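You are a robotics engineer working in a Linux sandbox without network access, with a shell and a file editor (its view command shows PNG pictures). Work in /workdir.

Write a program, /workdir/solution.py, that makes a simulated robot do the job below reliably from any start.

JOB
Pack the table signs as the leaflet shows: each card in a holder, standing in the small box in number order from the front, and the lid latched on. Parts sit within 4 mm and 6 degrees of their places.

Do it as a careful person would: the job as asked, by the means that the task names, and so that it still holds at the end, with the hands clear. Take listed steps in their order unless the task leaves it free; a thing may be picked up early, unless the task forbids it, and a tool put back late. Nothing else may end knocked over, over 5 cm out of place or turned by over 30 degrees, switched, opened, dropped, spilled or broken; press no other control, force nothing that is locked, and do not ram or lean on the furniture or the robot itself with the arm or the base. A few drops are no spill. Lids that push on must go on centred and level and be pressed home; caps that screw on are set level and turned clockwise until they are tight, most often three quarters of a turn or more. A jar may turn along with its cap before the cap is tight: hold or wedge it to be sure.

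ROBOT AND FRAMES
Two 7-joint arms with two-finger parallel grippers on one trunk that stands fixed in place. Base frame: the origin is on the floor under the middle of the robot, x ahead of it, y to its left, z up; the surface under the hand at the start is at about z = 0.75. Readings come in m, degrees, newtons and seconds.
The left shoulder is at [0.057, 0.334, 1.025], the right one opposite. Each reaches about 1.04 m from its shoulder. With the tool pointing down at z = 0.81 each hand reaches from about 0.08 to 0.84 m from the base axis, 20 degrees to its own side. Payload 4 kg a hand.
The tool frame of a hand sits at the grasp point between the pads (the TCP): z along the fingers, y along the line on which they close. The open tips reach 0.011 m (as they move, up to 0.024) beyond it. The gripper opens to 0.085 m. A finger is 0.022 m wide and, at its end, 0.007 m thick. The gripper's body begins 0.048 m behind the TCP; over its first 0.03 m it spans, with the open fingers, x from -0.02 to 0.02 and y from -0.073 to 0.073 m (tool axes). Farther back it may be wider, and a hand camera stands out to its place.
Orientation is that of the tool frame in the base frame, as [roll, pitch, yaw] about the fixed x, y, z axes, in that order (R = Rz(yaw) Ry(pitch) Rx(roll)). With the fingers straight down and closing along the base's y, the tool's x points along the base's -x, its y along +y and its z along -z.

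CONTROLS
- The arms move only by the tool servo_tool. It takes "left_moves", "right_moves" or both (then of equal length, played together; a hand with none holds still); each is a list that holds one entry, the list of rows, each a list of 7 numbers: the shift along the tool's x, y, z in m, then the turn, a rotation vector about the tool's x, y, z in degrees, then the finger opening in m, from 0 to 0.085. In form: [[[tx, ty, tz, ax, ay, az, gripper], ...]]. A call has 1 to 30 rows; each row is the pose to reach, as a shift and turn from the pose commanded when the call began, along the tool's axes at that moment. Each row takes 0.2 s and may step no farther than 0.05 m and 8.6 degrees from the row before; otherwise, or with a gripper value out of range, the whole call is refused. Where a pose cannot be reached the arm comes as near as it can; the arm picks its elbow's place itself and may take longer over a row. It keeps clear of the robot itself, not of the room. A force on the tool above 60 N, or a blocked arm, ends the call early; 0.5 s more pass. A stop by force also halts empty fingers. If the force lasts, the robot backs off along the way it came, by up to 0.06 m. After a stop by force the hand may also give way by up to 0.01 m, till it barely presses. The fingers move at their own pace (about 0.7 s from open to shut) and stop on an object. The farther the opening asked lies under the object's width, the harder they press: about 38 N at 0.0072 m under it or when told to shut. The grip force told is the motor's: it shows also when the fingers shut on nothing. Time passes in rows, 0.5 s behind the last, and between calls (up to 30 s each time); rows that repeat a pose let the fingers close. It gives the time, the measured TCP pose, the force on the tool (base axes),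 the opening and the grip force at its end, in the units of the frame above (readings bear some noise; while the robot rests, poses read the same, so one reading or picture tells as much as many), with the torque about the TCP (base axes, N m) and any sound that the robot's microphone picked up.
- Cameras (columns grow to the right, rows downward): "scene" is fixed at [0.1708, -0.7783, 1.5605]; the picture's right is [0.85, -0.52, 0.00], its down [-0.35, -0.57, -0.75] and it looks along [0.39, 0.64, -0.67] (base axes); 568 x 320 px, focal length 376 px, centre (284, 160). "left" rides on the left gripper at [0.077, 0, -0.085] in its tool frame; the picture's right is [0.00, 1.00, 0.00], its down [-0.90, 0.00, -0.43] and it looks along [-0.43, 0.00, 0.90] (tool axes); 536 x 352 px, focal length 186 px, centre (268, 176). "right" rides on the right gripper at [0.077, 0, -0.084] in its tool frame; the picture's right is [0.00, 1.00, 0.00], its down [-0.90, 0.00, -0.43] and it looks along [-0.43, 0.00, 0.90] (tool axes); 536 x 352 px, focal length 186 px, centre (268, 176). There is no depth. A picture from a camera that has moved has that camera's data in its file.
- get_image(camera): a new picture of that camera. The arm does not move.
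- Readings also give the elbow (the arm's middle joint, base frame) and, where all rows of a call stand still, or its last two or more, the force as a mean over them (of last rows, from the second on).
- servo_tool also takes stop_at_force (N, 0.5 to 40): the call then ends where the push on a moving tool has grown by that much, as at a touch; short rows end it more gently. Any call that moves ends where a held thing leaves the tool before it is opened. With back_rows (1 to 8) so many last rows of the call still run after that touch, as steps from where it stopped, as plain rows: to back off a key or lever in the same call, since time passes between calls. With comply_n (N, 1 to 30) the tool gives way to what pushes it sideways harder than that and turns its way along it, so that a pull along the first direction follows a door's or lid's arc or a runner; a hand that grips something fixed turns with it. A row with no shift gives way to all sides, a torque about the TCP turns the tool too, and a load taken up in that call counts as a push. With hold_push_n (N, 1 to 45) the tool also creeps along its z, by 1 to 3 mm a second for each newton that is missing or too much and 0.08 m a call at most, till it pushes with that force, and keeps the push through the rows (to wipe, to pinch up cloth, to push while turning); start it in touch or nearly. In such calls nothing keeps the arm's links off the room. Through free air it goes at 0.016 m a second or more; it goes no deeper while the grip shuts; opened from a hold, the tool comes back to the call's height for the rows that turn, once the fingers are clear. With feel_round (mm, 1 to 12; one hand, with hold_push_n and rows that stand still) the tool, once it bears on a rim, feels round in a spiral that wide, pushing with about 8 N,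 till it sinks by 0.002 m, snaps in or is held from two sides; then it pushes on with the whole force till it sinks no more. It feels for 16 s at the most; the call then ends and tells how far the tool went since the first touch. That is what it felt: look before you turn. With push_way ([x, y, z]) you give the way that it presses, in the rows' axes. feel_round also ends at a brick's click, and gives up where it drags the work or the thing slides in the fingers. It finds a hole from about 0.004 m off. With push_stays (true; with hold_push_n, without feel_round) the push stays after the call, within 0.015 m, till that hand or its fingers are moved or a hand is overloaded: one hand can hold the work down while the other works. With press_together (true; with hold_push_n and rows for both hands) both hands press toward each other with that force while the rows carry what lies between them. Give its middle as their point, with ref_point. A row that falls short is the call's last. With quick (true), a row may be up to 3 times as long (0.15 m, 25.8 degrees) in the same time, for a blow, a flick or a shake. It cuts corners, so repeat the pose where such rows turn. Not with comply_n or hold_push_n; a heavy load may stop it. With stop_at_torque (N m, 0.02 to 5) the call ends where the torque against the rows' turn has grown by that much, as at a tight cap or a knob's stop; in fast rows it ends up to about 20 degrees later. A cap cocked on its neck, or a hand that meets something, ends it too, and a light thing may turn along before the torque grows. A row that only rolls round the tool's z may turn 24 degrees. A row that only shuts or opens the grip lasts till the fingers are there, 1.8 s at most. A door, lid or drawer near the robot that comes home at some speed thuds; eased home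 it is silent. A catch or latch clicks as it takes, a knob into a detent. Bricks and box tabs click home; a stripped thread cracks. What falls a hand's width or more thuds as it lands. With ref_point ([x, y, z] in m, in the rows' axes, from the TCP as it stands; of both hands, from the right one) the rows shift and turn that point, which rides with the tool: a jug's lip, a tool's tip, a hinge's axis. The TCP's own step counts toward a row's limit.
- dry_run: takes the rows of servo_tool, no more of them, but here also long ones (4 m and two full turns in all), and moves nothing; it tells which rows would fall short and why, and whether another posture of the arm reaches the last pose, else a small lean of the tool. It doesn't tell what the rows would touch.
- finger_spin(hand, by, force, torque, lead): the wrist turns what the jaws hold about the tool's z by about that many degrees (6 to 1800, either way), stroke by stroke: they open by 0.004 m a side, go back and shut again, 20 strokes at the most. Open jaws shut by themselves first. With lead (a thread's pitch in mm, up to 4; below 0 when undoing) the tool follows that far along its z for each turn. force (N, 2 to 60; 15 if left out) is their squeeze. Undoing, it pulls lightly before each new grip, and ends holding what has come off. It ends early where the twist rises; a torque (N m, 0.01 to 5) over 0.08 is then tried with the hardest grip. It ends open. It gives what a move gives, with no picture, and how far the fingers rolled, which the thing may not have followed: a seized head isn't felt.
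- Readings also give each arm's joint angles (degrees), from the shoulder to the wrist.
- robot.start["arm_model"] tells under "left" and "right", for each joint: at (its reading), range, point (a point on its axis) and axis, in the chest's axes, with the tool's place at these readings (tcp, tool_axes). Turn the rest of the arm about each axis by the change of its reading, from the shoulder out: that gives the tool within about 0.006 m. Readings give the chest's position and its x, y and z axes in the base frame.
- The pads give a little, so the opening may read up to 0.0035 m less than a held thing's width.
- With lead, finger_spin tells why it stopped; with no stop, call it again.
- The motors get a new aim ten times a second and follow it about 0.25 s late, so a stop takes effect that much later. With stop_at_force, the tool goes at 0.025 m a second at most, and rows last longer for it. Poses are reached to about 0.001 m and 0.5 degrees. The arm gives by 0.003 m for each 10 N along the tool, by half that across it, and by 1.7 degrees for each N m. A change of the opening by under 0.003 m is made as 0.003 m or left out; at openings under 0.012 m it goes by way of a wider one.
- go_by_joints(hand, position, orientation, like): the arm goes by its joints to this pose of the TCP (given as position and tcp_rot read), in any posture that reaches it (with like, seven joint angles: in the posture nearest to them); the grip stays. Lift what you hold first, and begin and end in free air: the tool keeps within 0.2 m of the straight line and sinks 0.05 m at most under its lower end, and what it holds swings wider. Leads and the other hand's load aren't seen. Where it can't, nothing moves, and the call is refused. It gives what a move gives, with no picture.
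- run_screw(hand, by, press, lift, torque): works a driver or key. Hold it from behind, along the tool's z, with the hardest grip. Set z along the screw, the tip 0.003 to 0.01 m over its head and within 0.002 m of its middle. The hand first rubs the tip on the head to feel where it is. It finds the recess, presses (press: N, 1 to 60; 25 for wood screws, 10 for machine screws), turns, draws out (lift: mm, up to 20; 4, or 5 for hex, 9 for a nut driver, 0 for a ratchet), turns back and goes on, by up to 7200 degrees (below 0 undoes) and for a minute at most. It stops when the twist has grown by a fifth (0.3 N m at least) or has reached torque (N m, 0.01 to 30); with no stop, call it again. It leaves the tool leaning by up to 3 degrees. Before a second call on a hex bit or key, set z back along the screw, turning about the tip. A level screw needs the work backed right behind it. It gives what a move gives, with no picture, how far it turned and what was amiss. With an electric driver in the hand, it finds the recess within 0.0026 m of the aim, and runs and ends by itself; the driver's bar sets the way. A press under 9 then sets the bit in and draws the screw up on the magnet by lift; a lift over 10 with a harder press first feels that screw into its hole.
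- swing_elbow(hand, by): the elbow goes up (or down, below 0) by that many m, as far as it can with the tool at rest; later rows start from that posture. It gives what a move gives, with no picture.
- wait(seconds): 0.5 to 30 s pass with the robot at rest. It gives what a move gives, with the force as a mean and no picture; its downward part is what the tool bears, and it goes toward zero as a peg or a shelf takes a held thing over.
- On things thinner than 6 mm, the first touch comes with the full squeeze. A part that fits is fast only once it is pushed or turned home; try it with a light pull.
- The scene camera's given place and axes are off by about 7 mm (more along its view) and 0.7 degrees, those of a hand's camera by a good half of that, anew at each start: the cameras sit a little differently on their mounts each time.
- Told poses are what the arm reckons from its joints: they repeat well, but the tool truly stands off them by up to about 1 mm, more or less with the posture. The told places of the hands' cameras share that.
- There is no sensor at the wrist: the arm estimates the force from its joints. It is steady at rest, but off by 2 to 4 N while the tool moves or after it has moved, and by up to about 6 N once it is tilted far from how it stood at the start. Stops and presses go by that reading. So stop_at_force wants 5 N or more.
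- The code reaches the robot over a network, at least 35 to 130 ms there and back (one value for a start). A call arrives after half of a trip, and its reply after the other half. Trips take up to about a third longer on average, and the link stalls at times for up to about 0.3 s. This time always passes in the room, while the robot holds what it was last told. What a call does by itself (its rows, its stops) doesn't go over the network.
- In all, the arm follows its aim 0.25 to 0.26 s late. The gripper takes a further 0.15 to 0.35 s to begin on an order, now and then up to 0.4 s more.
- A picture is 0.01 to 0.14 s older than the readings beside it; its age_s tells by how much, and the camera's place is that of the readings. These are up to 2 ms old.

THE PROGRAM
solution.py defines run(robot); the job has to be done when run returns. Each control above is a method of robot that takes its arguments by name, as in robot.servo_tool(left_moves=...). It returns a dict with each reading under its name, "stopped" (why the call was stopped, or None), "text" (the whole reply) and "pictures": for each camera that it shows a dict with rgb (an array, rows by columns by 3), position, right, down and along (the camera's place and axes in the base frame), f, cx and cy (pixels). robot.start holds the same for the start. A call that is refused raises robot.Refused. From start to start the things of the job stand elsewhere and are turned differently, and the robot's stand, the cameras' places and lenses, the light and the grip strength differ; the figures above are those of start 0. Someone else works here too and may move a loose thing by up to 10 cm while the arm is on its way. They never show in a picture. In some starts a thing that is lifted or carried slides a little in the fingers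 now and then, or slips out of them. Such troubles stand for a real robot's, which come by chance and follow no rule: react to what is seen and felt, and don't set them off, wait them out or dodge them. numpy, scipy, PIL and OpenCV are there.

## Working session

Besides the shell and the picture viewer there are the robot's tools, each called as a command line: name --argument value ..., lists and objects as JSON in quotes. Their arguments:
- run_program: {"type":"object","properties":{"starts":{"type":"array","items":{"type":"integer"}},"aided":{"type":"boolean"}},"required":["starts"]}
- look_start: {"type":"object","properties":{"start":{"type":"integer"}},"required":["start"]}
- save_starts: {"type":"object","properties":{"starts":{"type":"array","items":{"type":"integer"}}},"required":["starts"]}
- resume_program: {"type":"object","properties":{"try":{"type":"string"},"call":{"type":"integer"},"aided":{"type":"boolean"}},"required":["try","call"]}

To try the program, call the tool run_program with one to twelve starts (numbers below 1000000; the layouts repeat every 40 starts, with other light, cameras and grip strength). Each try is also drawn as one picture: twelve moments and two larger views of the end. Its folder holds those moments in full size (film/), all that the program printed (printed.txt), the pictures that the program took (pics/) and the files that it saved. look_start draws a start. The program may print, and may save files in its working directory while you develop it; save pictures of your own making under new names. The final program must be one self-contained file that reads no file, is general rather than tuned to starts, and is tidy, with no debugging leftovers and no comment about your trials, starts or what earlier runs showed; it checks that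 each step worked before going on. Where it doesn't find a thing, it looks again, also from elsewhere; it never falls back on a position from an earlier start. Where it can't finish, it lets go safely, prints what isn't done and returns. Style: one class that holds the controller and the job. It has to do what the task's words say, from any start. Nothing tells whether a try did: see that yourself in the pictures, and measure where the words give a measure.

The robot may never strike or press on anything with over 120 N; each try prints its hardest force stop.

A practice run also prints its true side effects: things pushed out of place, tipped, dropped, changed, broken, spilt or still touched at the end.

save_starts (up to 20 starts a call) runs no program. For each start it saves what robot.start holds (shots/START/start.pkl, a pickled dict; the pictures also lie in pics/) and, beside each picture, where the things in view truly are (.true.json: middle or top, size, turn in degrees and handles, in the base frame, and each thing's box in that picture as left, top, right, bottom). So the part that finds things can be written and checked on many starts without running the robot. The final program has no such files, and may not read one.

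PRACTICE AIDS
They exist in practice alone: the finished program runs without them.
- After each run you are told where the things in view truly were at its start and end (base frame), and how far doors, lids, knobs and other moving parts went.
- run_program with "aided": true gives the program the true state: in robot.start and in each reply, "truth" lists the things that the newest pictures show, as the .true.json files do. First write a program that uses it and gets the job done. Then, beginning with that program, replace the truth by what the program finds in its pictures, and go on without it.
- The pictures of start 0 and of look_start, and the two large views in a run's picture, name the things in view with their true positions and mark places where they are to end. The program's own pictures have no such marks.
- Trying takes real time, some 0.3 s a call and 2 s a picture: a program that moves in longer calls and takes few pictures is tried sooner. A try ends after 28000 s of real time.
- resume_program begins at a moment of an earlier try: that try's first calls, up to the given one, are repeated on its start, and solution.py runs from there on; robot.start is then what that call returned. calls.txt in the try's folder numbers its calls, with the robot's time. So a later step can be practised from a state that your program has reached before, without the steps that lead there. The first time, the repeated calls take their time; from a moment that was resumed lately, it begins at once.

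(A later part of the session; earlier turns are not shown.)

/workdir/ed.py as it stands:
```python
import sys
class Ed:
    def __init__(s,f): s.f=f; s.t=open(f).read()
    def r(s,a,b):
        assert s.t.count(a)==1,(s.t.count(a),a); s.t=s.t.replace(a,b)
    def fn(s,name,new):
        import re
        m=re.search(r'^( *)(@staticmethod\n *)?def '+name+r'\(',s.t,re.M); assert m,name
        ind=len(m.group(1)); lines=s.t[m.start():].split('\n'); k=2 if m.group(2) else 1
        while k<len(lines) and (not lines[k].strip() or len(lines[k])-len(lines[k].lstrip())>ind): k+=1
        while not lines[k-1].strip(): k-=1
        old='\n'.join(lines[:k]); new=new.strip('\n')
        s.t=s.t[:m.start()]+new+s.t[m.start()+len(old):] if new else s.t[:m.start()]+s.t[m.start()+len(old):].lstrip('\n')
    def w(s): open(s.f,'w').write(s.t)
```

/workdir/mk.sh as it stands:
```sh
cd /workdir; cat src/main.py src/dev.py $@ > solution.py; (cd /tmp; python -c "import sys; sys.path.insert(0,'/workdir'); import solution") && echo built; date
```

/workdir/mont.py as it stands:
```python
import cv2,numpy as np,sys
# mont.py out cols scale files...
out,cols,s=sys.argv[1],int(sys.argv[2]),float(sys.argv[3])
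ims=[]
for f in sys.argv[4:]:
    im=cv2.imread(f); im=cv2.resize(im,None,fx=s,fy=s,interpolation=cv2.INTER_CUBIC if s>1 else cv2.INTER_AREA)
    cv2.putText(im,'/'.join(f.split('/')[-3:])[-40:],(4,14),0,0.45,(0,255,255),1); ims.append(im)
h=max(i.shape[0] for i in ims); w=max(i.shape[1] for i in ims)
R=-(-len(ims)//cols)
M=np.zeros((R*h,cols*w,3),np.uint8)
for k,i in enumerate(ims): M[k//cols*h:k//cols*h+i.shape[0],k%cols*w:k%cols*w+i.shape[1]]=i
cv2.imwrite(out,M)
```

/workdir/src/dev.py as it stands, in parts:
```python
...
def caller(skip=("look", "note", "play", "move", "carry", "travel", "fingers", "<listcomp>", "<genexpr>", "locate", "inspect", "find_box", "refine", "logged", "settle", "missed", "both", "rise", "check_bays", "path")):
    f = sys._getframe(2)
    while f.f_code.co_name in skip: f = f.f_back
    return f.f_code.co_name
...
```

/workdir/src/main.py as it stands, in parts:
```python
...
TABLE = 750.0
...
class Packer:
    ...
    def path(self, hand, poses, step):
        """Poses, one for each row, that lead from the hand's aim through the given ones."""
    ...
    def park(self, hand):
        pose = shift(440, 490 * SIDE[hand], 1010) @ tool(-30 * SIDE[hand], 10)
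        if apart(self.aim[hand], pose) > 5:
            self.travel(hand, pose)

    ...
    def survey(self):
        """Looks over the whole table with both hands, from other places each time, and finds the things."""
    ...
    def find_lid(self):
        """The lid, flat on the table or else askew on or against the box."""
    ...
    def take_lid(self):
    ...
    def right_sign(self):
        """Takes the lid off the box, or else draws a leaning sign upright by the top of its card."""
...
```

```bash
cd /workdir; grep -n "shut right\|call \|find_leaning.*green" runs/097_start147/log.txt | cut -c1-170 | head -50; python mont.py v/m.png 2 1.3 runs/097_start147/v_044_*.png runs/097_start147/v_045_*.png runs/097_start147/v_072_*.png runs/097_start147/v_073_*.png
```

```text
4:  2 find_leaning  CARD_TOP  green  q 0.13 step [ -2.2 -14.5   0.2   0.    0.    0.6] err [-0.3 -9.  -3.8] yaw 0.5 tilt 16
6:SURVEY call 264 t 436.2 picture 3
11:  8 find_leaning  CARD_TOP  green  q 0.13 step [ -3.  -14.9   0.8   0.    0.    0.7] err [-1.  -9.2 -3.2] yaw 0.7 tilt 16
13:SURVEY call 277 t 460.9 picture 9
16:    shut right 15.6 call 295
17:    call 300 t 534.5 set_down [] stopped in row 10 (right hand): the force on the tool changed by as much as was asked
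23: 17 find_leaning  CARD_TOP  green  q 0.52 step [ -0.6 -14.6   2.1   0.    0.    0.7] err [-0.4 -8.6 -2.3] yaw 0.6 tilt 16
25:SURVEY call 307 t 543.0 picture 18
31: 23 find_leaning  CARD_TOP  green  q 0.52 step [ -0.7 -14.4   2.4   0.    0.    0.8] err [-0.6 -8.5 -1.7] yaw 0.6 tilt 16
33:SURVEY call 320 t 564.9 picture 24
36:    shut right 1.6 call 336
41: 31 find_leaning  CARD_TOP  green  q 0.54 step [ -1.1 -14.5   2.1   0.    0.    0.9] err [-0.9 -8.4 -2.2] yaw 0.7 tilt 16
43:SURVEY call 342 t 605.4 picture 32
49: 37 find_leaning  CARD_TOP  green  q 0.52 step [ -0.6 -14.4   2.2   0.    0.    0.6] err [-0.2 -8.3 -2.1] yaw 0.4 tilt 16
51:SURVEY call 355 t 630.3 picture 38
54:    shut right 7.6 call 371
59: 45 find_leaning  CARD_TOP  green  q 0.54 step [ -1.  -14.2   2.3   0.    0.    0.2] err [-0.7 -8.3 -1.9] yaw 0.1 tilt 16
61:SURVEY call 377 t 665.8 picture 46
67: 51 find_leaning  CARD_TOP  green  q 0.53 step [ -0.7 -14.3   1.9   0.    0.    0.2] err [-0.4 -8.4 -2.5] yaw 0.1 tilt 16
69:SURVEY call 390 t 691.9 picture 52
72:    shut right 7.6 call 406
77: 59 find_leaning  CARD_TOP  green  q 0.53 step [ -0.8 -14.6   1.8   0.    0.    0.6] err [-0.5 -8.7 -2.5] yaw 0.4 tilt 16
79:SURVEY call 412 t 730.9 picture 60
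85: 65 find_leaning  CARD_TOP  green  q 0.54 step [ -0.9 -14.2   2.7   0.    0.    0.4] err [-0.4 -8.2 -1.8] yaw 0.2 tilt 16
87:SURVEY call 425 t 753.7 picture 66
90:    shut right 5.3 call 441
95: 73 find_leaning  CARD_TOP  green  q 0.60 step [-0.2 -1.3 -2.9  0.   0.  -0. ] err [ 0.1  0.8 -3.3] yaw -0.1 tilt 0
105:    shut right 15.6 call 472
106:    call 473 t 836.8 take_lid [] stopped in row 7 (right hand): the held thing left the tool; the commanded pose is no
107:SURVEY call 473 t 836.8 picture 83
111:    shut right 15.6 call 492
115:    call 498 t 885.2 set_down [] stopped in row 9 (right hand): the force on the tool changed by as much as was asked;
120: 92 find_leaning  CARD_TOP  green  q 0.01 step [-1.  -1.4 -0.4  0.   0.   0.2] err [-1.7  1.3 -0.4] yaw 0.0 tilt 0
125: 94 find_leaning  CARD_TOP  green  q 0.04 step [-0.  -1.3 -2.   0.   0.  -0.1] err [-0.4  0.9 -2. ] yaw -0.4 tilt 0
131:    call 515 t 908.1 shut_latches ['heard: click, click'] 
136: 98 find_leaning  CARD_TOP  green  q 0.03 step [-0.9  0.5 -1.   0.   0.  -1.1] err [-0.7  1.5 -1. ] yaw -1.1 tilt 0
```

View /workdir/v/m.png

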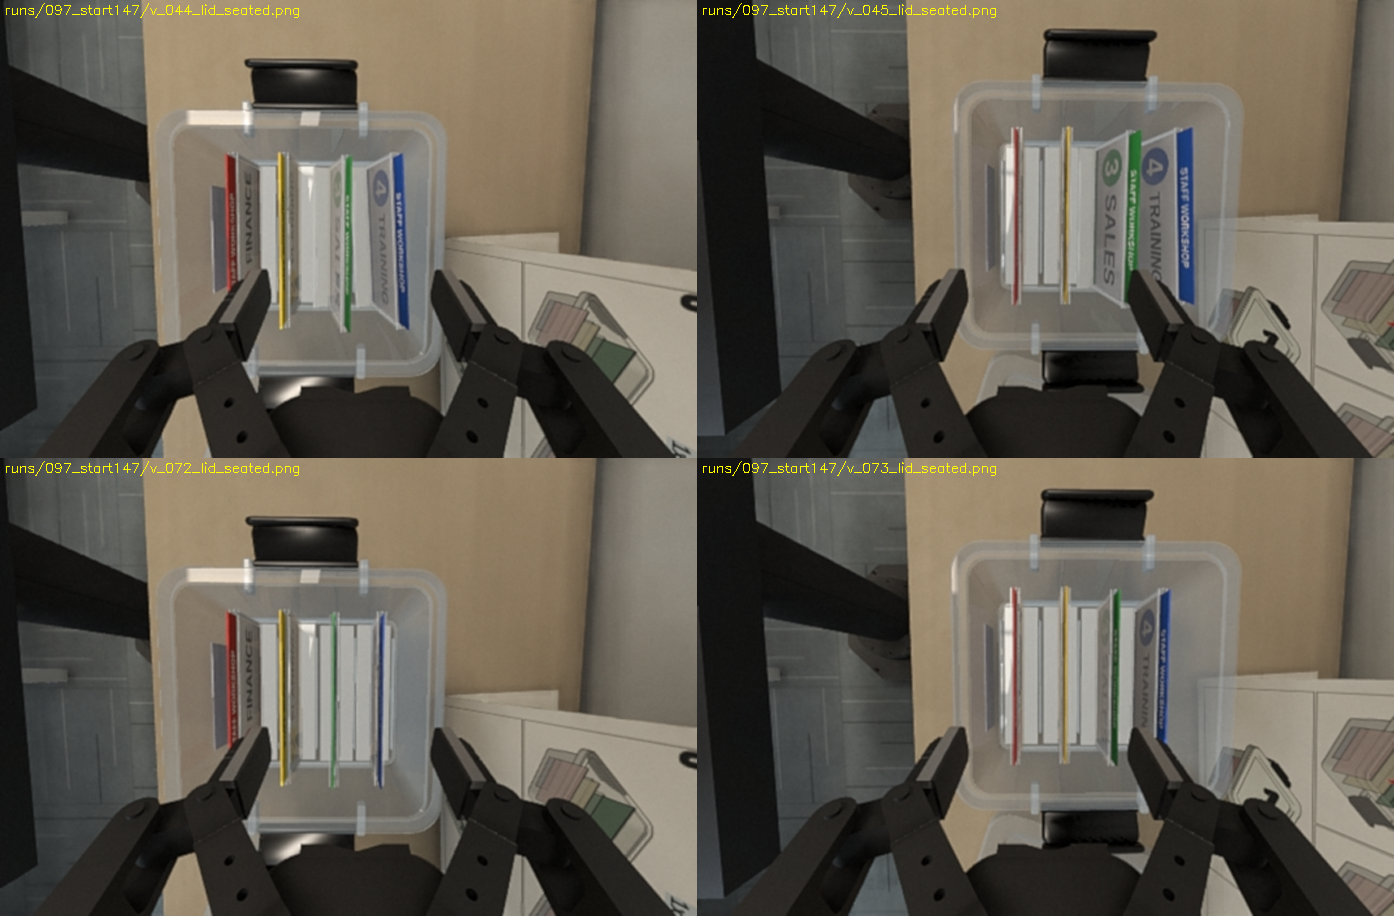

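```bash
cd /workdir; cat > /tmp/e1.py <<'EOF'
import sys; sys.path.insert(0,'/workdir')
from ed import Ed
e=Ed('/workdir/src/main.py')
e.r('''        if not self.held:
            self.survey()
            if self.find_lid()[2, 3] > TABLE + 6:
                self.park("left")
                self.take_lid()
''','''        if not self.attempt:
            self.survey()
        if not self.held and self.find_lid()[2, 3] > TABLE + 6:
            self.park("left")
            self.take_lid()
''')
e.r("colour, off = self.leaning[0]","colour, off = self.leaning[self.attempt % len(self.leaning)]")
e.w()
e=Ed('/workdir/src/dev.py')
e.r('''    if name == "HOLDER" and q < 0.15: return fit, q
''','''    if name == "HOLDER" and q < 0.15 or caller() == "find_leaning": return fit, q
''')
e.r('''    def fingers(self, hand, opening):
''','''    def right_sign(self):
        print("  right_sign", self.covered, [(c, round(o)) for c, o in self.leaning], "call", self.calls, "picture", self.count)
        super().right_sign()
    def fingers(self, hand, opening):
''')
e.w()
EOF
python /tmp/e1.py; cp src/main.py src/main_v3e.py; sh mk.sh
```

```text
built
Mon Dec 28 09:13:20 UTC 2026
```

run_program --starts '[152,153,154,155,156,157,158,159]' --aided true

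```text
start 152: the program ran to its end; ended at 532 s after 301 calls; force stops 0; side effects: none; picture: runs/098_start152/film.png
truly, at the start (base frame, m): small clear box middle [0.555, -0.037, 0.797], turned -86.0 degrees; lid with the black handle middle [0.578, -0.308, 0.769], turned 173.0 degrees; acrylic sign holder middle [0.478, 0.188, 0.781], turned -99.0 degrees; red table card middle [0.549, 0.372, 0.791], turned -21.0 degrees; acrylic sign holder middle [0.545, 0.188, 0.781], turned -91.0 degrees; yellow table card middle [0.527, 0.316, 0.791], turned -21.0 degrees; acrylic sign holder middle [0.617, 0.178, 0.781], turned -93.0 degrees; green table card middle [0.559, 0.4, 0.791], turned -21.0 degrees; acrylic sign holder middle [0.765, 0.123, 0.781], turned -65.0 degrees; blue table card middle [0.536, 0.34, 0.791], turned -21.0 degrees; left latch of the small box middle [0.546, 0.076, 0.81], turned to 158.0 degrees (shut 0.0, open 158.0); right latch of the small box middle [0.563, -0.151, 0.81], turned to 158.0 degrees (shut 0.0, open 158.0); card rack middle [0.542, 0.356, 0.76], turned -21.0 degrees
truly, at the end (base frame, m): small clear box middle [0.556, -0.039, 0.797], turned -86.0 degrees; lid with the black handle middle [0.556, -0.041, 0.85], turned -86.0 degrees; acrylic sign holder middle [0.535, -0.04, 0.785], turned -86.0 degrees; red table card middle [0.495, -0.046, 0.793], turned -85.0 degrees; acrylic sign holder middle [0.617, -0.034, 0.785], turned -86.0 degrees; yellow table card middle [0.535, -0.041, 0.793], turned -87.0 degrees; acrylic sign holder middle [0.495, -0.045, 0.785], turned -85.0 degrees; green table card middle [0.577, -0.038, 0.793], turned -86.0 degrees; acrylic sign holder middle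 [0.577, -0.037, 0.785], turned -86.0 degrees; blue table card middle [0.616, -0.035, 0.793], turned -86.0 degrees; card rack middle [0.546, 0.365, 0.76], turned -22.0 degrees; right latch of the small box middle [0.564, -0.146, 0.84], turned to -0.0 degrees (shut 0.0, open 158.0); brown kit box middle [0.59, 0.763, 0.751], turned 0.0 degrees
truly, parts that move: left latch of the small box turns from 0 (shut) to 158 (open) degrees: 158 at the start, -0 to 158 on the way, -0 at the end; right latch of the small box turns from 0 (shut) to 158 (open) degrees: 158 at the start, -0 to 158 on the way, -0 at the end; brown kit box inner wall turns from 90 (shut) to 0 (open) degrees: -0 at the start, -0 to -0 on the way, -0 at the end; brown kit box left front ear turns from 90 (shut) to 0 (open) degrees: -0 at the start, -0 to -0 on the way, -0 at the end; brown kit box wall top turns from 90 (shut) to 0 (open) degrees: -0 at the start, -0 to -0 on the way, -0 at the end; brown kit box front wall turns from 90 (shut) to 0 (open) degrees: -0 at the start, -0 to -0 on the way, -0 at the end
  (call 8, picture 0)
  (call 102, picture 25)
The signs are packed and latched in.
t 531.6 calls 301 pictures 86

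start 153: the program ran to its end; ended at 495 s after 287 calls; force stops 0; side effects: none; picture: runs/098_start153/film.png
truly, at the start (base frame, m): small clear box middle [0.611, -0.219, 0.797], turned -93.0 degrees; lid with the black handle middle [0.612, -0.531, 0.769], turned -156.0 degrees; acrylic sign holder middle [0.515, 0.075, 0.781], turned -95.0 degrees; red table card middle [0.673, 0.228, 0.791], turned -12.0 degrees; acrylic sign holder middle [0.604, 0.015, 0.781], turned -86.0 degrees; yellow table card middle [0.661, 0.17, 0.791], turned -12.0 degrees; acrylic sign holder middle [0.68, 0.023, 0.781], turned -92.0 degrees; green table card middle [0.68, 0.258, 0.791], turned -12.0 degrees; acrylic sign holder middle [0.784, -0.007, 0.781], turned 105.0 degrees; blue table card middle [0.666, 0.195, 0.791], turned -12.0 degrees; right latch of the small box middle [0.604, -0.333, 0.81], turned to 158.0 degrees (shut 0.0, open 158.0); left latch of the small box middle [0.617, -0.106, 0.81], turned to 158.0 degrees (shut 0.0, open 158.0); brown kit box left front ear middle [0.517, 0.491, 0.751], turned to -0.0 degrees (shut 90.0, open 0.0); brown kit box left side middle [0.517, 0.613, 0.751], turned to 0.0 degrees (shut 90.0, open 0.0); brown kit box left back ear middle [0.517, 0.736, 0.751], turned to 0.0 degrees (shut 90.0, open 0.0); table sign leaflet middle [0.846, -0.358, 0.895], turned -92.0 degrees
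truly, at the end (base frame, m): small clear box middle [0.612, -0.22, 0.797], turned -94.0 degrees; lid with the black handle middle [0.612, -0.219, 0.85], turned -93.0 degrees; acrylic sign holder middle [0.591, -0.218, 0.785], turned -94.0 degrees; red table card middle [0.55, -0.216, 0.793], turned -93.0 degrees; acrylic sign holder middle [0.673, -0.225, 0.785], turned -94.0 degrees; yellow table card middle [0.591, -0.218, 0.793], turned -94.0 degrees; acrylic sign holder middle [0.55, -0.216, 0.785], turned -93.0 degrees; green table card middle [0.632, -0.221, 0.793], turned -93.0 degrees; acrylic sign holder middle [0.632, -0.221, 0.785], turned 86.0 degrees; blue table card middle [0.673, -0.225, 0.793], turned -94.0 degrees; right latch of the small box middle [0.605, -0.327, 0.84], turned to -0.0 degrees (shut 0.0, open 158.0); marker pack middle [0.565, 0.335, 0.759], turned -3.0 degrees; brown kit box front wall middle [0.64, 0.49, 0.751], turned to -0.0 degrees (shut 90.0, open 0.0); brown kit box wall top middle [0.64, 0.46, 0.751], turned to -0.0 degrees (shut 90.0, open 0.0); brown kit box inner wall middle [0.64, 0.431, 0.751], turned to -0.0 degrees (shut 90.0, open 0.0); red timer middle [0.715, 0.335, 0.759], turned -95.0 degrees
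truly, parts that move: right latch of the small box turns from 0 (shut) to 158 (open) degrees: 158 at the start, -0 to 158 on the way, -0 at the end; left latch of the small box turns from 0 (shut) to 158 (open) degrees: 158 at the start, -0 to 158 on the way, -0 at the end; brown kit box left front ear turns from 90 (shut) to 0 (open) degrees: -0 at the start, -0 to -0 on the way, -0 at the end; brown kit box left side turns from 90 (shut) to 0 (open) degrees: 0 at the start, 0 to 0 on the way, 0 at the end; brown kit box left back ear turns from 90 (shut) to 0 (open) degrees: 0 at the start, 0 to 0 on the way, 0 at the end; brown kit box front wall turns from 90 (shut) to 0 (open) degrees: -0 at the start, -0 to -0 on the way, -0 at the end; brown kit box wall top turns from 90 (shut) to 0 (open) degrees: -0 at the start, -0 to -0 on the way, -0 at the end; brown kit box inner wall turns from 90 (shut) to 0 (open) degrees: -0 at the start, -0 to -0 on the way, -0 at the end
  (call 8, picture 0)
  MISS release left [-10.7   2.2  19.9  -1.3  -3.4  -0.5] [569.8  11.8 967.3  -0.2  -9.9 -90.1] [ 18.  44. -21.  63.   9.  73.  54.] call 122
The signs are packed and latched in.
t 494.9 calls 287 pictures 77

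start 154: the program ran to its end; ended at 549 s after 295 calls; force stops 0; side effects: none; picture: runs/098_start154/film.png
truly, at the start (base frame, m): small clear box middle [0.544, -0.094, 0.797], turned -88.0 degrees; lid with the black handle middle [0.512, -0.381, 0.769], turned -13.0 degrees; acrylic sign holder middle [0.392, 0.064, 0.781], turned -88.0 degrees; red table card middle [0.516, 0.333, 0.791], turned 9.0 degrees; acrylic sign holder middle [0.484, 0.125, 0.781], turned -73.0 degrees; yellow table card middle [0.526, 0.274, 0.791], turned 9.0 degrees; acrylic sign holder middle [0.562, 0.148, 0.781], turned -86.0 degrees; green table card middle [0.511, 0.362, 0.791], turned 9.0 degrees; acrylic sign holder middle [0.666, 0.157, 0.781], turned -114.0 degrees; blue table card middle [0.521, 0.299, 0.791], turned 9.0 degrees; right latch of the small box middle [0.547, -0.207, 0.81], turned to 158.0 degrees (shut 0.0, open 158.0); left latch of the small box middle [0.54, 0.02, 0.81], turned to 158.0 degrees (shut 0.0, open 158.0); card rack middle [0.519, 0.316, 0.76], turned 9.0 degrees; table sign leaflet middle [0.752, -0.275, 0.895], turned -87.0 degrees; marker pack middle [0.465, 0.435, 0.759], turned -3.0 degrees; red timer middle [0.615, 0.435, 0.759], turned -95.0 degrees
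truly, at the end (base frame, m): small clear box middle [0.542, -0.093, 0.797], turned -87.0 degrees; lid with the black handle middle [0.542, -0.092, 0.85], turned 92.0 degrees; acrylic sign holder middle [0.562, -0.093, 0.785], turned -87.0 degrees; red table card middle [0.481, -0.097, 0.793], turned -86.0 degrees; acrylic sign holder middle [0.603, -0.091, 0.785], turned -87.0 degrees; yellow table card middle [0.521, -0.094, 0.793], turned -87.0 degrees; acrylic sign holder middle [0.481, -0.097, 0.785], turned -87.0 degrees; green table card middle [0.562, -0.092, 0.793], turned -87.0 degrees; acrylic sign holder middle [0.521, -0.095, 0.785], turned -87.0 degrees; blue table card middle [0.602, -0.09, 0.793], turned -87.0 degrees; marker pack middle [0.465, 0.435, 0.759], turned -3.0 degrees; brown kit box left front ear middle [0.417, 0.591, 0.751], turned to -0.0 degrees (shut 90.0, open 0.0); brown kit box inner wall middle [0.54, 0.531, 0.751], turned to -0.0 degrees (shut 90.0, open 0.0); brown kit box wall top middle [0.54, 0.56, 0.751], turned to -0.0 degrees (shut 90.0, open 0.0); brown kit box front wall middle [0.54, 0.59, 0.751], turned to -0.0 degrees (shut 90.0, open 0.0); red timer middle [0.615, 0.435, 0.759], turned -95.0 degrees
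truly, parts that move: right latch of the small box turns from 0 (shut) to 158 (open) degrees: 158 at the start, -0 to 158 on the way, 0 at the end; left latch of the small box turns from 0 (shut) to 158 (open) degrees: 158 at the start, -0 to 158 on the way, 0 at the end; brown kit box inner wall turns from 90 (shut) to 0 (open) degrees: -0 at the start, -0 to -0 on the way, -0 at the end; brown kit box left front ear turns from 90 (shut) to 0 (open) degrees: -0 at the start, -0 to -0 on the way, -0 at the end; brown kit box wall top turns from 90 (shut) to 0 (open) degrees: -0 at the start, -0 to -0 on the way, -0 at the end; brown kit box front wall turns from 90 (shut) to 0 (open) degrees: -0 at the start, -0 to -0 on the way, -0 at the end; brown kit box left side turns from 90 (shut) to 0 (open) degrees: 0 at the start, 0 to 0 on the way, 0 at the end
  (call 8, picture 0)
  rescue [-148.3  159.5   28.9] [143.2  -0.6  92.2] left [394.2  59.9 823.8 -33.2   0.6 -87.6] call 85 picture 23
Trouble: the left hand did not get a proper grip.
  (call 93, picture 24)
The signs are packed and latched in.
t 549.2 calls 295 pictures 85

start 155: the program ran to its end; ended at 531 s after 303 calls; force stops 1, the hardest at 60 N; side effects: none; picture: runs/098_start155/film.png
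truly, at the start (base frame, m): small clear box middle [0.588, -0.179, 0.797], turned -92.0 degrees; lid with the black handle middle [0.556, -0.438, 0.769], turned 104.0 degrees; acrylic sign holder middle [0.471, 0.083, 0.781], turned -98.0 degrees; red table card middle [0.664, 0.274, 0.791], turned -14.0 degrees; acrylic sign holder middle [0.552, 0.096, 0.781], turned -85.0 degrees; yellow table card middle [0.65, 0.216, 0.791], turned -14.0 degrees; acrylic sign holder middle [0.619, 0.094, 0.781], turned -93.0 degrees; green table card middle [0.671, 0.304, 0.791], turned -14.0 degrees; acrylic sign holder middle [0.752, 0.006, 0.781], turned -103.0 degrees; blue table card middle [0.656, 0.242, 0.791], turned -14.0 degrees; right latch of the small box middle [0.585, -0.293, 0.81], turned to 158.0 degrees (shut 0.0, open 158.0); left latch of the small box middle [0.591, -0.066, 0.81], turned to 158.0 degrees (shut 0.0, open 158.0); table sign leaflet middle [0.799, -0.365, 0.895], turned -91.0 degrees; marker pack middle [0.515, 0.385, 0.759], turned -3.0 degrees; card rack middle [0.66, 0.258, 0.76], turned -14.0 degrees
truly, at the end (base frame, m): small clear box middle [0.593, -0.181, 0.797], turned -90.0 degrees; lid with the black handle middle [0.593, -0.179, 0.85], turned 90.0 degrees; acrylic sign holder middle [0.571, -0.179, 0.785], turned -90.0 degrees; red table card middle [0.531, -0.181, 0.793], turned -90.0 degrees; acrylic sign holder middle [0.654, -0.18, 0.785], turned -90.0 degrees; yellow table card middle [0.571, -0.18, 0.793], turned -90.0 degrees; acrylic sign holder middle [0.531, -0.181, 0.785], turned -90.0 degrees; green table card middle [0.613, -0.178, 0.793], turned -90.0 degrees; acrylic sign holder middle [0.613, -0.179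, 0.785], turned -90.0 degrees; blue table card middle [0.654, -0.179, 0.793], turned -90.0 degrees; brown kit box left front ear middle [0.467, 0.541, 0.751], turned to -0.0 degrees (shut 90.0, open 0.0); marker pack middle [0.515, 0.385, 0.759], turned -3.0 degrees; brown kit box inner wall middle [0.59, 0.481, 0.751], turned to -0.0 degrees (shut 90.0, open 0.0); brown kit box wall top middle [0.59, 0.51, 0.751], turned to -0.0 degrees (shut 90.0, open 0.0); brown kit box front wall middle [0.59, 0.54, 0.751], turned to -0.0 degrees (shut 90.0, open 0.0); right latch of the small box middle [0.593, -0.288, 0.84], turned to -0.0 degrees (shut 0.0, open 158.0)
truly, parts that move: right latch of the small box turns from 0 (shut) to 158 (open) degrees: 158 at the start, -0 to 158 on the way, -0 at the end; left latch of the small box turns from 0 (shut) to 158 (open) degrees: 158 at the start, -0 to 158 on the way, -0 at the end; brown kit box inner wall turns from 90 (shut) to 0 (open) degrees: -0 at the start, -0 to -0 on the way, -0 at the end; brown kit box left front ear turns from 90 (shut) to 0 (open) degrees: -0 at the start, -0 to -0 on the way, -0 at the end; brown kit box wall top turns from 90 (shut) to 0 (open) degrees: -0 at the start, -0 to -0 on the way, -0 at the end; brown kit box front wall turns from 90 (shut) to 0 (open) degrees: -0 at the start, -0 to -0 on the way, -0 at the end; brown kit box left side turns from 90 (shut) to 0 (open) degrees: 0 at the start, 0 to 0 on the way, 0 at the end; brown kit box right front ear turns from 90 (shut) to 0 (open) degrees: -0 at the start, -0 to -0 on the way, -0 at the end
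  (call 8, picture 0)
Trouble: the left hand lost what it held.
  (call 181, picture 49)
  askew 0.63 [56, 436, 41] 5 true [([54, 436, 40], 6)] call 195 picture 55
  rescue [ 56.4 436.   37.4] [ -4.8   0.5 -13.7] left [605.7 270.3 827.2  -5.  -24.4 -12.6] call 195 picture 55
  MISS park left [-2.9  1.   2.  -0.3  0.5 -0. ] [604.4   5.2 910.    0.7 -48.  -89.8] [-16.  59. -52.  82.  -8.  40.  84.] call 289
The signs are packed and latched in.
t 530.7 calls 303 pictures 84

start 156: the program ran to its end; ended at 566 s after 329 calls; force stops 0; side effects: none; picture: runs/098_start156/film.png
truly, at the start (base frame, m): small clear box middle [0.615, -0.119, 0.797], turned -92.0 degrees; lid with the black handle middle [0.614, -0.414, 0.769], turned -71.0 degrees; acrylic sign holder middle [0.524, 0.085, 0.781], turned -86.0 degrees; red table card middle [0.591, 0.28, 0.791], turned -21.0 degrees; acrylic sign holder middle [0.587, 0.087, 0.781], turned -95.0 degrees; yellow table card middle [0.569, 0.224, 0.791], turned -21.0 degrees; acrylic sign holder middle [0.674, 0.087, 0.781], turned -93.0 degrees; green table card middle [0.602, 0.308, 0.791], turned -21.0 degrees; acrylic sign holder middle [0.845, 0.062, 0.781], turned -74.0 degrees; blue table card middle [0.579, 0.249, 0.791], turned -21.0 degrees; right latch of the small box middle [0.611, -0.233, 0.81], turned to 158.0 degrees (shut 0.0, open 158.0); left latch of the small box middle [0.619, -0.006, 0.81], turned to 158.0 degrees (shut 0.0, open 158.0); card rack middle [0.585, 0.264, 0.76], turned -21.0 degrees; marker pack middle [0.565, 0.385, 0.759], turned -3.0 degrees
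truly, at the end (base frame, m): small clear box middle [0.616, -0.12, 0.797], turned -92.0 degrees; lid with the black handle middle [0.616, -0.12, 0.85], turned -92.0 degrees; acrylic sign holder middle [0.596, -0.119, 0.785], turned -92.0 degrees; red table card middle [0.556, -0.116, 0.793], turned -92.0 degrees; acrylic sign holder middle [0.678, -0.123, 0.785], turned -92.0 degrees; yellow table card middle [0.596, -0.119, 0.793], turned -92.0 degrees; acrylic sign holder middle [0.556, -0.117, 0.785], turned -92.0 degrees; green table card middle [0.638, -0.119, 0.793], turned -92.0 degrees; acrylic sign holder middle [0.638, -0.12, 0.785], turned -92.0 degrees; blue table card middle [0.678, -0.123, 0.793], turned -92.0 degrees; brown kit box left front ear middle [0.517, 0.541, 0.751], turned to -0.0 degrees (shut 90.0, open 0.0); marker pack middle [0.565, 0.385, 0.759], turned -3.0 degrees; brown kit box left side middle [0.517, 0.663, 0.751], turned to 0.0 degrees (shut 90.0, open 0.0); brown kit box inner wall middle [0.64, 0.481, 0.751], turned to -0.0 degrees (shut 90.0, open 0.0); brown kit box wall top middle [0.64, 0.51, 0.751], turned to -0.0 degrees (shut 90.0, open 0.0); brown kit box front wall middle [0.64, 0.54, 0.751], turned to -0.0 degrees (shut 90.0, open 0.0)
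truly, parts that move: right latch of the small box turns from 0 (shut) to 158 (open) degrees: 158 at the start, -0 to 158 on the way, -0 at the end; left latch of the small box turns from 0 (shut) to 158 (open) degrees: 158 at the start, -0 to 158 on the way, -0 at the end; brown kit box inner wall turns from 90 (shut) to 0 (open) degrees: -0 at the start, -0 to -0 on the way, -0 at the end; brown kit box left front ear turns from 90 (shut) to 0 (open) degrees: -0 at the start, -0 to -0 on the way, -0 at the end; brown kit box left side turns from 90 (shut) to 0 (open) degrees: 0 at the start, 0 to 0 on the way, 0 at the end; brown kit box wall top turns from 90 (shut) to 0 (open) degrees: -0 at the start, -0 to -0 on the way, -0 at the end; brown kit box front wall turns from 90 (shut) to 0 (open) degrees: -0 at the start, -0 to -0 on the way, -0 at the end
  (call 8, picture 0)
  high touch seat 23.6 call 33
  high touch put_aside 16.3 call 36
  (call 44, picture 11)
Trouble: the right hand did not get a proper grip.
  (call 125, picture 34)
The signs are packed and latched in.
t 566.1 calls 329 pictures 95

start 157: the program ran to its end; ended at 472 s after 270 calls; force stops 0; side effects: none; picture: runs/098_start157/film.png
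truly, at the start (base frame, m): small clear box middle [0.565, -0.125, 0.797], turned -87.0 degrees; lid with the black handle middle [0.565, -0.387, 0.769], turned 92.0 degrees; acrylic sign holder middle [0.442, 0.15, 0.781], turned -92.0 degrees; red table card middle [0.7, 0.333, 0.791], turned 12.0 degrees; acrylic sign holder middle [0.523, 0.122, 0.781], turned -106.0 degrees; yellow table card middle [0.713, 0.274, 0.791], turned 12.0 degrees; acrylic sign holder middle [0.618, 0.143, 0.781], turned -99.0 degrees; green table card middle [0.694, 0.362, 0.791], turned 12.0 degrees; acrylic sign holder middle [0.813, 0.008, 0.781], turned -99.0 degrees; blue table card middle [0.707, 0.3, 0.791], turned 12.0 degrees; left latch of the small box middle [0.559, -0.011, 0.81], turned to 158.0 degrees (shut 0.0, open 158.0); right latch of the small box middle [0.57, -0.238, 0.81], turned to 158.0 degrees (shut 0.0, open 158.0); marker pack middle [0.515, 0.435, 0.759], turned -3.0 degrees; card rack middle [0.704, 0.316, 0.76], turned 12.0 degrees; red timer middle [0.665, 0.435, 0.759], turned -95.0 degrees; brown kit box inner wall middle [0.59, 0.531, 0.751], turned to -0.0 degrees (shut 90.0, open 0.0)
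truly, at the end (base frame, m): small clear box middle [0.566, -0.125, 0.797], turned -87.0 degrees; lid with the black handle middle [0.565, -0.126, 0.85], turned 94.0 degrees; acrylic sign holder middle [0.545, -0.127, 0.785], turned -87.0 degrees; red table card middle [0.504, -0.128, 0.793], turned -87.0 degrees; acrylic sign holder middle [0.627, -0.123, 0.785], turned -87.0 degrees; yellow table card middle [0.545, -0.128, 0.793], turned -87.0 degrees; acrylic sign holder middle [0.504, -0.128, 0.785], turned -87.0 degrees; green table card middle [0.585, -0.126, 0.793], turned -87.0 degrees; acrylic sign holder middle [0.586, -0.125, 0.785], turned -87.0 degrees; blue table card middle [0.626, -0.123, 0.793], turned -87.0 degrees; marker pack middle [0.515, 0.435, 0.759], turned -3.0 degrees; brown kit box left front ear middle [0.467, 0.591, 0.751], turned to -0.0 degrees (shut 90.0, open 0.0); brown kit box inner wall middle [0.59, 0.531, 0.751], turned to -0.0 degrees (shut 90.0, open 0.0); brown kit box wall top middle [0.59, 0.56, 0.751], turned to -0.0 degrees (shut 90.0, open 0.0); brown kit box front wall middle [0.59, 0.59, 0.751], turned to -0.0 degrees (shut 90.0, open 0.0); right latch of the small box middle [0.571, -0.232, 0.84], turned to -0.0 degrees (shut 0.0, open 158.0)
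truly, parts that move: left latch of the small box turns from 0 (shut) to 158 (open) degrees: 158 at the start, -0 to 158 on the way, -0 at the end; right latch of the small box turns from 0 (shut) to 158 (open) degrees: 158 at the start, -0 to 158 on the way, -0 at the end; brown kit box inner wall turns from 90 (shut) to 0 (open) degrees: -0 at the start, -0 to -0 on the way, -0 at the end; brown kit box left front ear turns from 90 (shut) to 0 (open) degrees: -0 at the start, -0 to -0 on the way, -0 at the end; brown kit box wall top turns from 90 (shut) to 0 (open) degrees: -0 at the start, -0 to -0 on the way, -0 at the end; brown kit box front wall turns from 90 (shut) to 0 (open) degrees: -0 at the start, -0 to -0 on the way, -0 at the end; brown kit box right front ear turns from 90 (shut) to 0 (open) degrees: -0 at the start, -0 to -0 on the way, -0 at the end
  (call 8, picture 0)
The signs are packed and latched in.
t 472.0 calls 270 pictures 76

start 158: the program ran to its end; ended at 1316 s after 801 calls; force stops 0; side effects: none; picture: runs/098_start158/film.png
truly, at the start (base frame, m): small clear box middle [0.51, -0.161, 0.797], turned -86.0 degrees; lid with the black handle middle [0.51, -0.432, 0.769], turned -178.0 degrees; acrylic sign holder middle [0.404, 0.055, 0.781], turned -92.0 degrees; red table card middle [0.613, 0.282, 0.791], turned -11.0 degrees; acrylic sign holder middle [0.466, 0.103, 0.781], turned -86.0 degrees; yellow table card middle [0.601, 0.223, 0.791], turned -11.0 degrees; acrylic sign holder middle [0.548, 0.055, 0.781], turned 98.0 degrees; green table card middle [0.618, 0.312, 0.791], turned -11.0 degrees; acrylic sign holder middle [0.696, 0.017, 0.781], turned -125.0 degrees; blue table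 card middle [0.606, 0.249, 0.791], turned -11.0 degrees; right latch of the small box middle [0.518, -0.274, 0.81], turned to 158.0 degrees (shut 0.0, open 158.0); left latch of the small box middle [0.501, -0.048, 0.81], turned to 158.0 degrees (shut 0.0, open 158.0); card rack middle [0.609, 0.266, 0.76], turned -11.0 degrees; marker pack middle [0.465, 0.385, 0.759], turned -3.0 degrees; table sign leaflet middle [0.747, -0.349, 0.895], turned -94.0 degrees; red timer middle [0.615, 0.385, 0.759], turned -95.0 degrees
truly, at the end (base frame, m): small clear box middle [0.504, -0.16, 0.797], turned -86.0 degrees; lid with the black handle middle [0.583, -0.144, 0.862], turned -115.0 degrees; acrylic sign holder middle [0.483, -0.16, 0.785], turned -86.0 degrees; red table card middle [0.443, -0.163, 0.793], turned -86.0 degrees; acrylic sign holder middle [0.443, -0.163, 0.785], turned -86.0 degrees; yellow table card middle [0.484, -0.159, 0.793], turned -86.0 degrees; acrylic sign holder middle [0.565, -0.156, 0.785], turned 93.0 degrees; green table card middle [0.524, -0.158, 0.793], turned -86.0 degrees; acrylic sign holder middle [0.524, -0.158, 0.785], turned -86.0 degrees; blue table card middle [0.565, -0.156, 0.793], turned -87.0 degrees; marker pack middle [0.465, 0.385, 0.759], turned -3.0 degrees; brown kit box inner wall middle [0.54, 0.481, 0.751], turned to -0.0 degrees (shut 90.0, open 0.0); brown kit box wall top middle [0.54, 0.51, 0.751], turned to -0.0 degrees (shut 90.0, open 0.0); brown kit box front wall middle [0.54, 0.54, 0.751], turned to -0.0 degrees (shut 90.0, open 0.0); right latch of the small box middle [0.511, -0.267, 0.84], turned to -0.0 degrees (shut 0.0, open 158.0); brown kit box middle [0.54, 0.663, 0.751], turned 0.0 degrees
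truly, parts that move: right latch of the small box turns from 0 (shut) to 158 (open) degrees: 158 at the start, -0 to 158 on the way, -0 at the end; left latch of the small box turns from 0 (shut) to 158 (open) degrees: 158 at the start, -0 to 158 on the way, 0 at the end; brown kit box inner wall turns from 90 (shut) to 0 (open) degrees: -0 at the start, -0 to -0 on the way, -0 at the end; brown kit box left front ear turns from 90 (shut) to 0 (open) degrees: -0 at the start, -0 to -0 on the way, -0 at the end; brown kit box wall top turns from 90 (shut) to 0 (open) degrees: -0 at the start, -0 to -0 on the way, -0 at the end; brown kit box front wall turns from 90 (shut) to 0 (open) degrees: -0 at the start, -0 to -0 on the way, -0 at the end; brown kit box left side turns from 90 (shut) to 0 (open) degrees: 0 at the start, 0 to 0 on the way, 0 at the end; brown kit box right front ear turns from 90 (shut) to 0 (open) degrees: -0 at the start, -0 to -0 on the way, -0 at the end
  -1.1    0.2   93.6] [ -1.  31. -34.  95.  20.  60.  54.] call 78
  high touch put_aside 15.3 call 80
  (call 88, picture 21)
Trouble: the lid does not sit on the box.
  (call 299, picture 85)
Trouble: the lid does not sit on the box.
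  (call 312, picture 91)
Trouble: the lid does not sit on the box.
  (call 325, picture 97)
Trouble: the lid does not sit on the box.
  (call 338, picture 103)
Trouble: the lid does not sit on the box.
  (call 351, picture 109)
Trouble: the lid does not sit on the box.
  (call 364, picture 115)
Trouble: the lid does not sit on the box.
  (call 377, picture 121)
Trouble: the lid does not sit on the box.
  (call 390, picture 127)
Trouble: the lid does not sit on the box.
  (call 403, picture 133)
Trouble: the lid does not sit on the box.
Trouble: something is in the way of the left hand.
  (call 427, picture 142)
  MISS survey left [ 2.7 -0.6 -1.6 -0.1 -0.4  0.2] [ 500.  400. 1045.   -0.  -35.  -60.] [-32.  18.   0.  95. -36.  72. 106.] call 430
Trouble: something is in the way of the left hand.
  (call 448, picture 149)
Trouble: something is in the way of the left hand.
  (call 468, picture 156)
Trouble: something is in the way of the left hand.
  (call 488, picture 163)
Trouble: something is in the way of the left hand.
  (call 508, picture 170)
Trouble: something is in the way of the left hand.
  (call 528, picture 177)
Trouble: something is in the way of the left hand.
  (call 548, picture 184)
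Trouble: something is in the way of the left hand.
  (call 568, picture 191)
Trouble: something is in the way of the left hand.
  (call 588, picture 198)
Trouble: something is in the way of the left hand.
Trouble: something is in the way of the left hand.
  (call 619, picture 208)
Trouble: something is in the way of the left hand.
  (call 639, picture 215)
Trouble: something is in the way of the left hand.
  (call 659, picture 222)
Trouble: something is in the way of the left hand.
  (call 679, picture 229)
Trouble: something is in the way of the left hand.
  (call 699, picture 236)
Trouble: something is in the way of the left hand.
  (call 719, picture 243)
Trouble: something is in the way of the left hand.
  (call 739, picture 250)
Trouble: something is in the way of the left hand.
  (call 759, picture 257)
Trouble: something is in the way of the left hand.
  (call 779, picture 264)
Trouble: something is in the way of the left hand.
Not done: the left latch is not raised, nor what comes after that.
t 1316.2 calls 801 pictures 271

start 159: the program ran to its end; ended at 586 s after 330 calls; force stops 0; side effects: none; picture: runs/098_start159/film.png
truly, at the start (base frame, m): small clear box middle [0.552, -0.149, 0.797], turned -76.0 degrees; lid with the black handle middle [0.548, -0.449, 0.769], turned -84.0 degrees; acrylic sign holder middle [0.47, 0.087, 0.781], turned -103.0 degrees; red table card middle [0.616, 0.278, 0.791], turned 1.0 degrees; acrylic sign holder middle [0.541, 0.088, 0.781], turned -90.0 degrees; yellow table card middle [0.617, 0.218, 0.791], turned 1.0 degrees; acrylic sign holder middle [0.619, 0.085, 0.781], turned -103.0 degrees; green table card middle [0.615, 0.308, 0.791], turned 1.0 degrees; acrylic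 sign holder middle [0.763, -0.017, 0.781], turned -71.0 degrees; blue table card middle [0.616, 0.244, 0.791], turned 1.0 degrees; left latch of the small box middle [0.524, -0.039, 0.81], turned to 158.0 degrees (shut 0.0, open 158.0); right latch of the small box middle [0.58, -0.259, 0.81], turned to 158.0 degrees (shut 0.0, open 158.0); marker pack middle [0.515, 0.385, 0.759], turned -3.0 degrees; card rack middle [0.616, 0.261, 0.76], turned 1.0 degrees
truly, at the end (base frame, m): small clear box middle [0.552, -0.15, 0.797], turned -76.0 degrees; lid with the black handle middle [0.553, -0.152, 0.85], turned -76.0 degrees; acrylic sign holder middle [0.533, -0.156, 0.785], turned -76.0 degrees; red table card middle [0.493, -0.166, 0.793], turned -75.0 degrees; acrylic sign holder middle [0.612, -0.136, 0.785], turned -76.0 degrees; yellow table card middle [0.533, -0.156, 0.793], turned -76.0 degrees; acrylic sign holder middle [0.493, -0.166, 0.785], turned -75.0 degrees; green table card middle [0.573, -0.146, 0.793], turned -76.0 degrees; acrylic sign holder middle [0.572, -0.145, 0.785], turned -76.0 degrees; blue table card middle [0.612, -0.137, 0.793], turned -77.0 degrees; brown kit box left front ear middle [0.467, 0.541, 0.751], turned to -0.0 degrees (shut 90.0, open 0.0); marker pack middle [0.515, 0.385, 0.759], turned -3.0 degrees; right latch of the small box middle [0.579, -0.254, 0.84], turned to -0.0 degrees (shut 0.0, open 158.0); brown kit box middle [0.59, 0.663, 0.751], turned 0.0 degrees; card rack middle [0.616, 0.268, 0.76], turned 1.0 degrees; table sign leaflet middle [0.798, -0.347, 0.895], turned -89.0 degrees
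truly, parts that move: left latch of the small box turns from 0 (shut) to 158 (open) degrees: 158 at the start, -0 to 158 on the way, 0 at the end; right latch of the small box turns from 0 (shut) to 158 (open) degrees: 158 at the start, -0 to 158 on the way, -0 at the end; brown kit box inner wall turns from 90 (shut) to 0 (open) degrees: -0 at the start, -0 to -0 on the way, -0 at the end; brown kit box left front ear turns from 90 (shut) to 0 (open) degrees: -0 at the start, -0 to -0 on the way, -0 at the end; brown kit box wall top turns from 90 (shut) to 0 (open) degrees: -0 at the start, -0 to -0 on the way, -0 at the end; brown kit box front wall turns from 90 (shut) to 0 (open) degrees: -0 at the start, -0 to -0 on the way, -0 at the end; brown kit box left side turns from 90 (shut) to 0 (open) degrees: 0 at the start, 0 to 0 on the way, 0 at the end; brown kit box right front ear turns from 90 (shut) to 0 (open) degrees: -0 at the start, -0 to -0 on the way, -0 at the end
  (call 8, picture 0)
Trouble: the left hand lost what it held.
  (call 111, picture 28)
  askew 0.29 [167, 403, 41] 4 true [([169, 401, 42], 0)] call 125 picture 34
Trouble: the left hand lost what it held.
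  (call 188, picture 52)
  askew 0.31 [169, 412, 46] 33 true [([175, 429, 42], 2)] call 202 picture 58
The signs are packed and latched in.
t 586.4 calls 330 pictures 96
```

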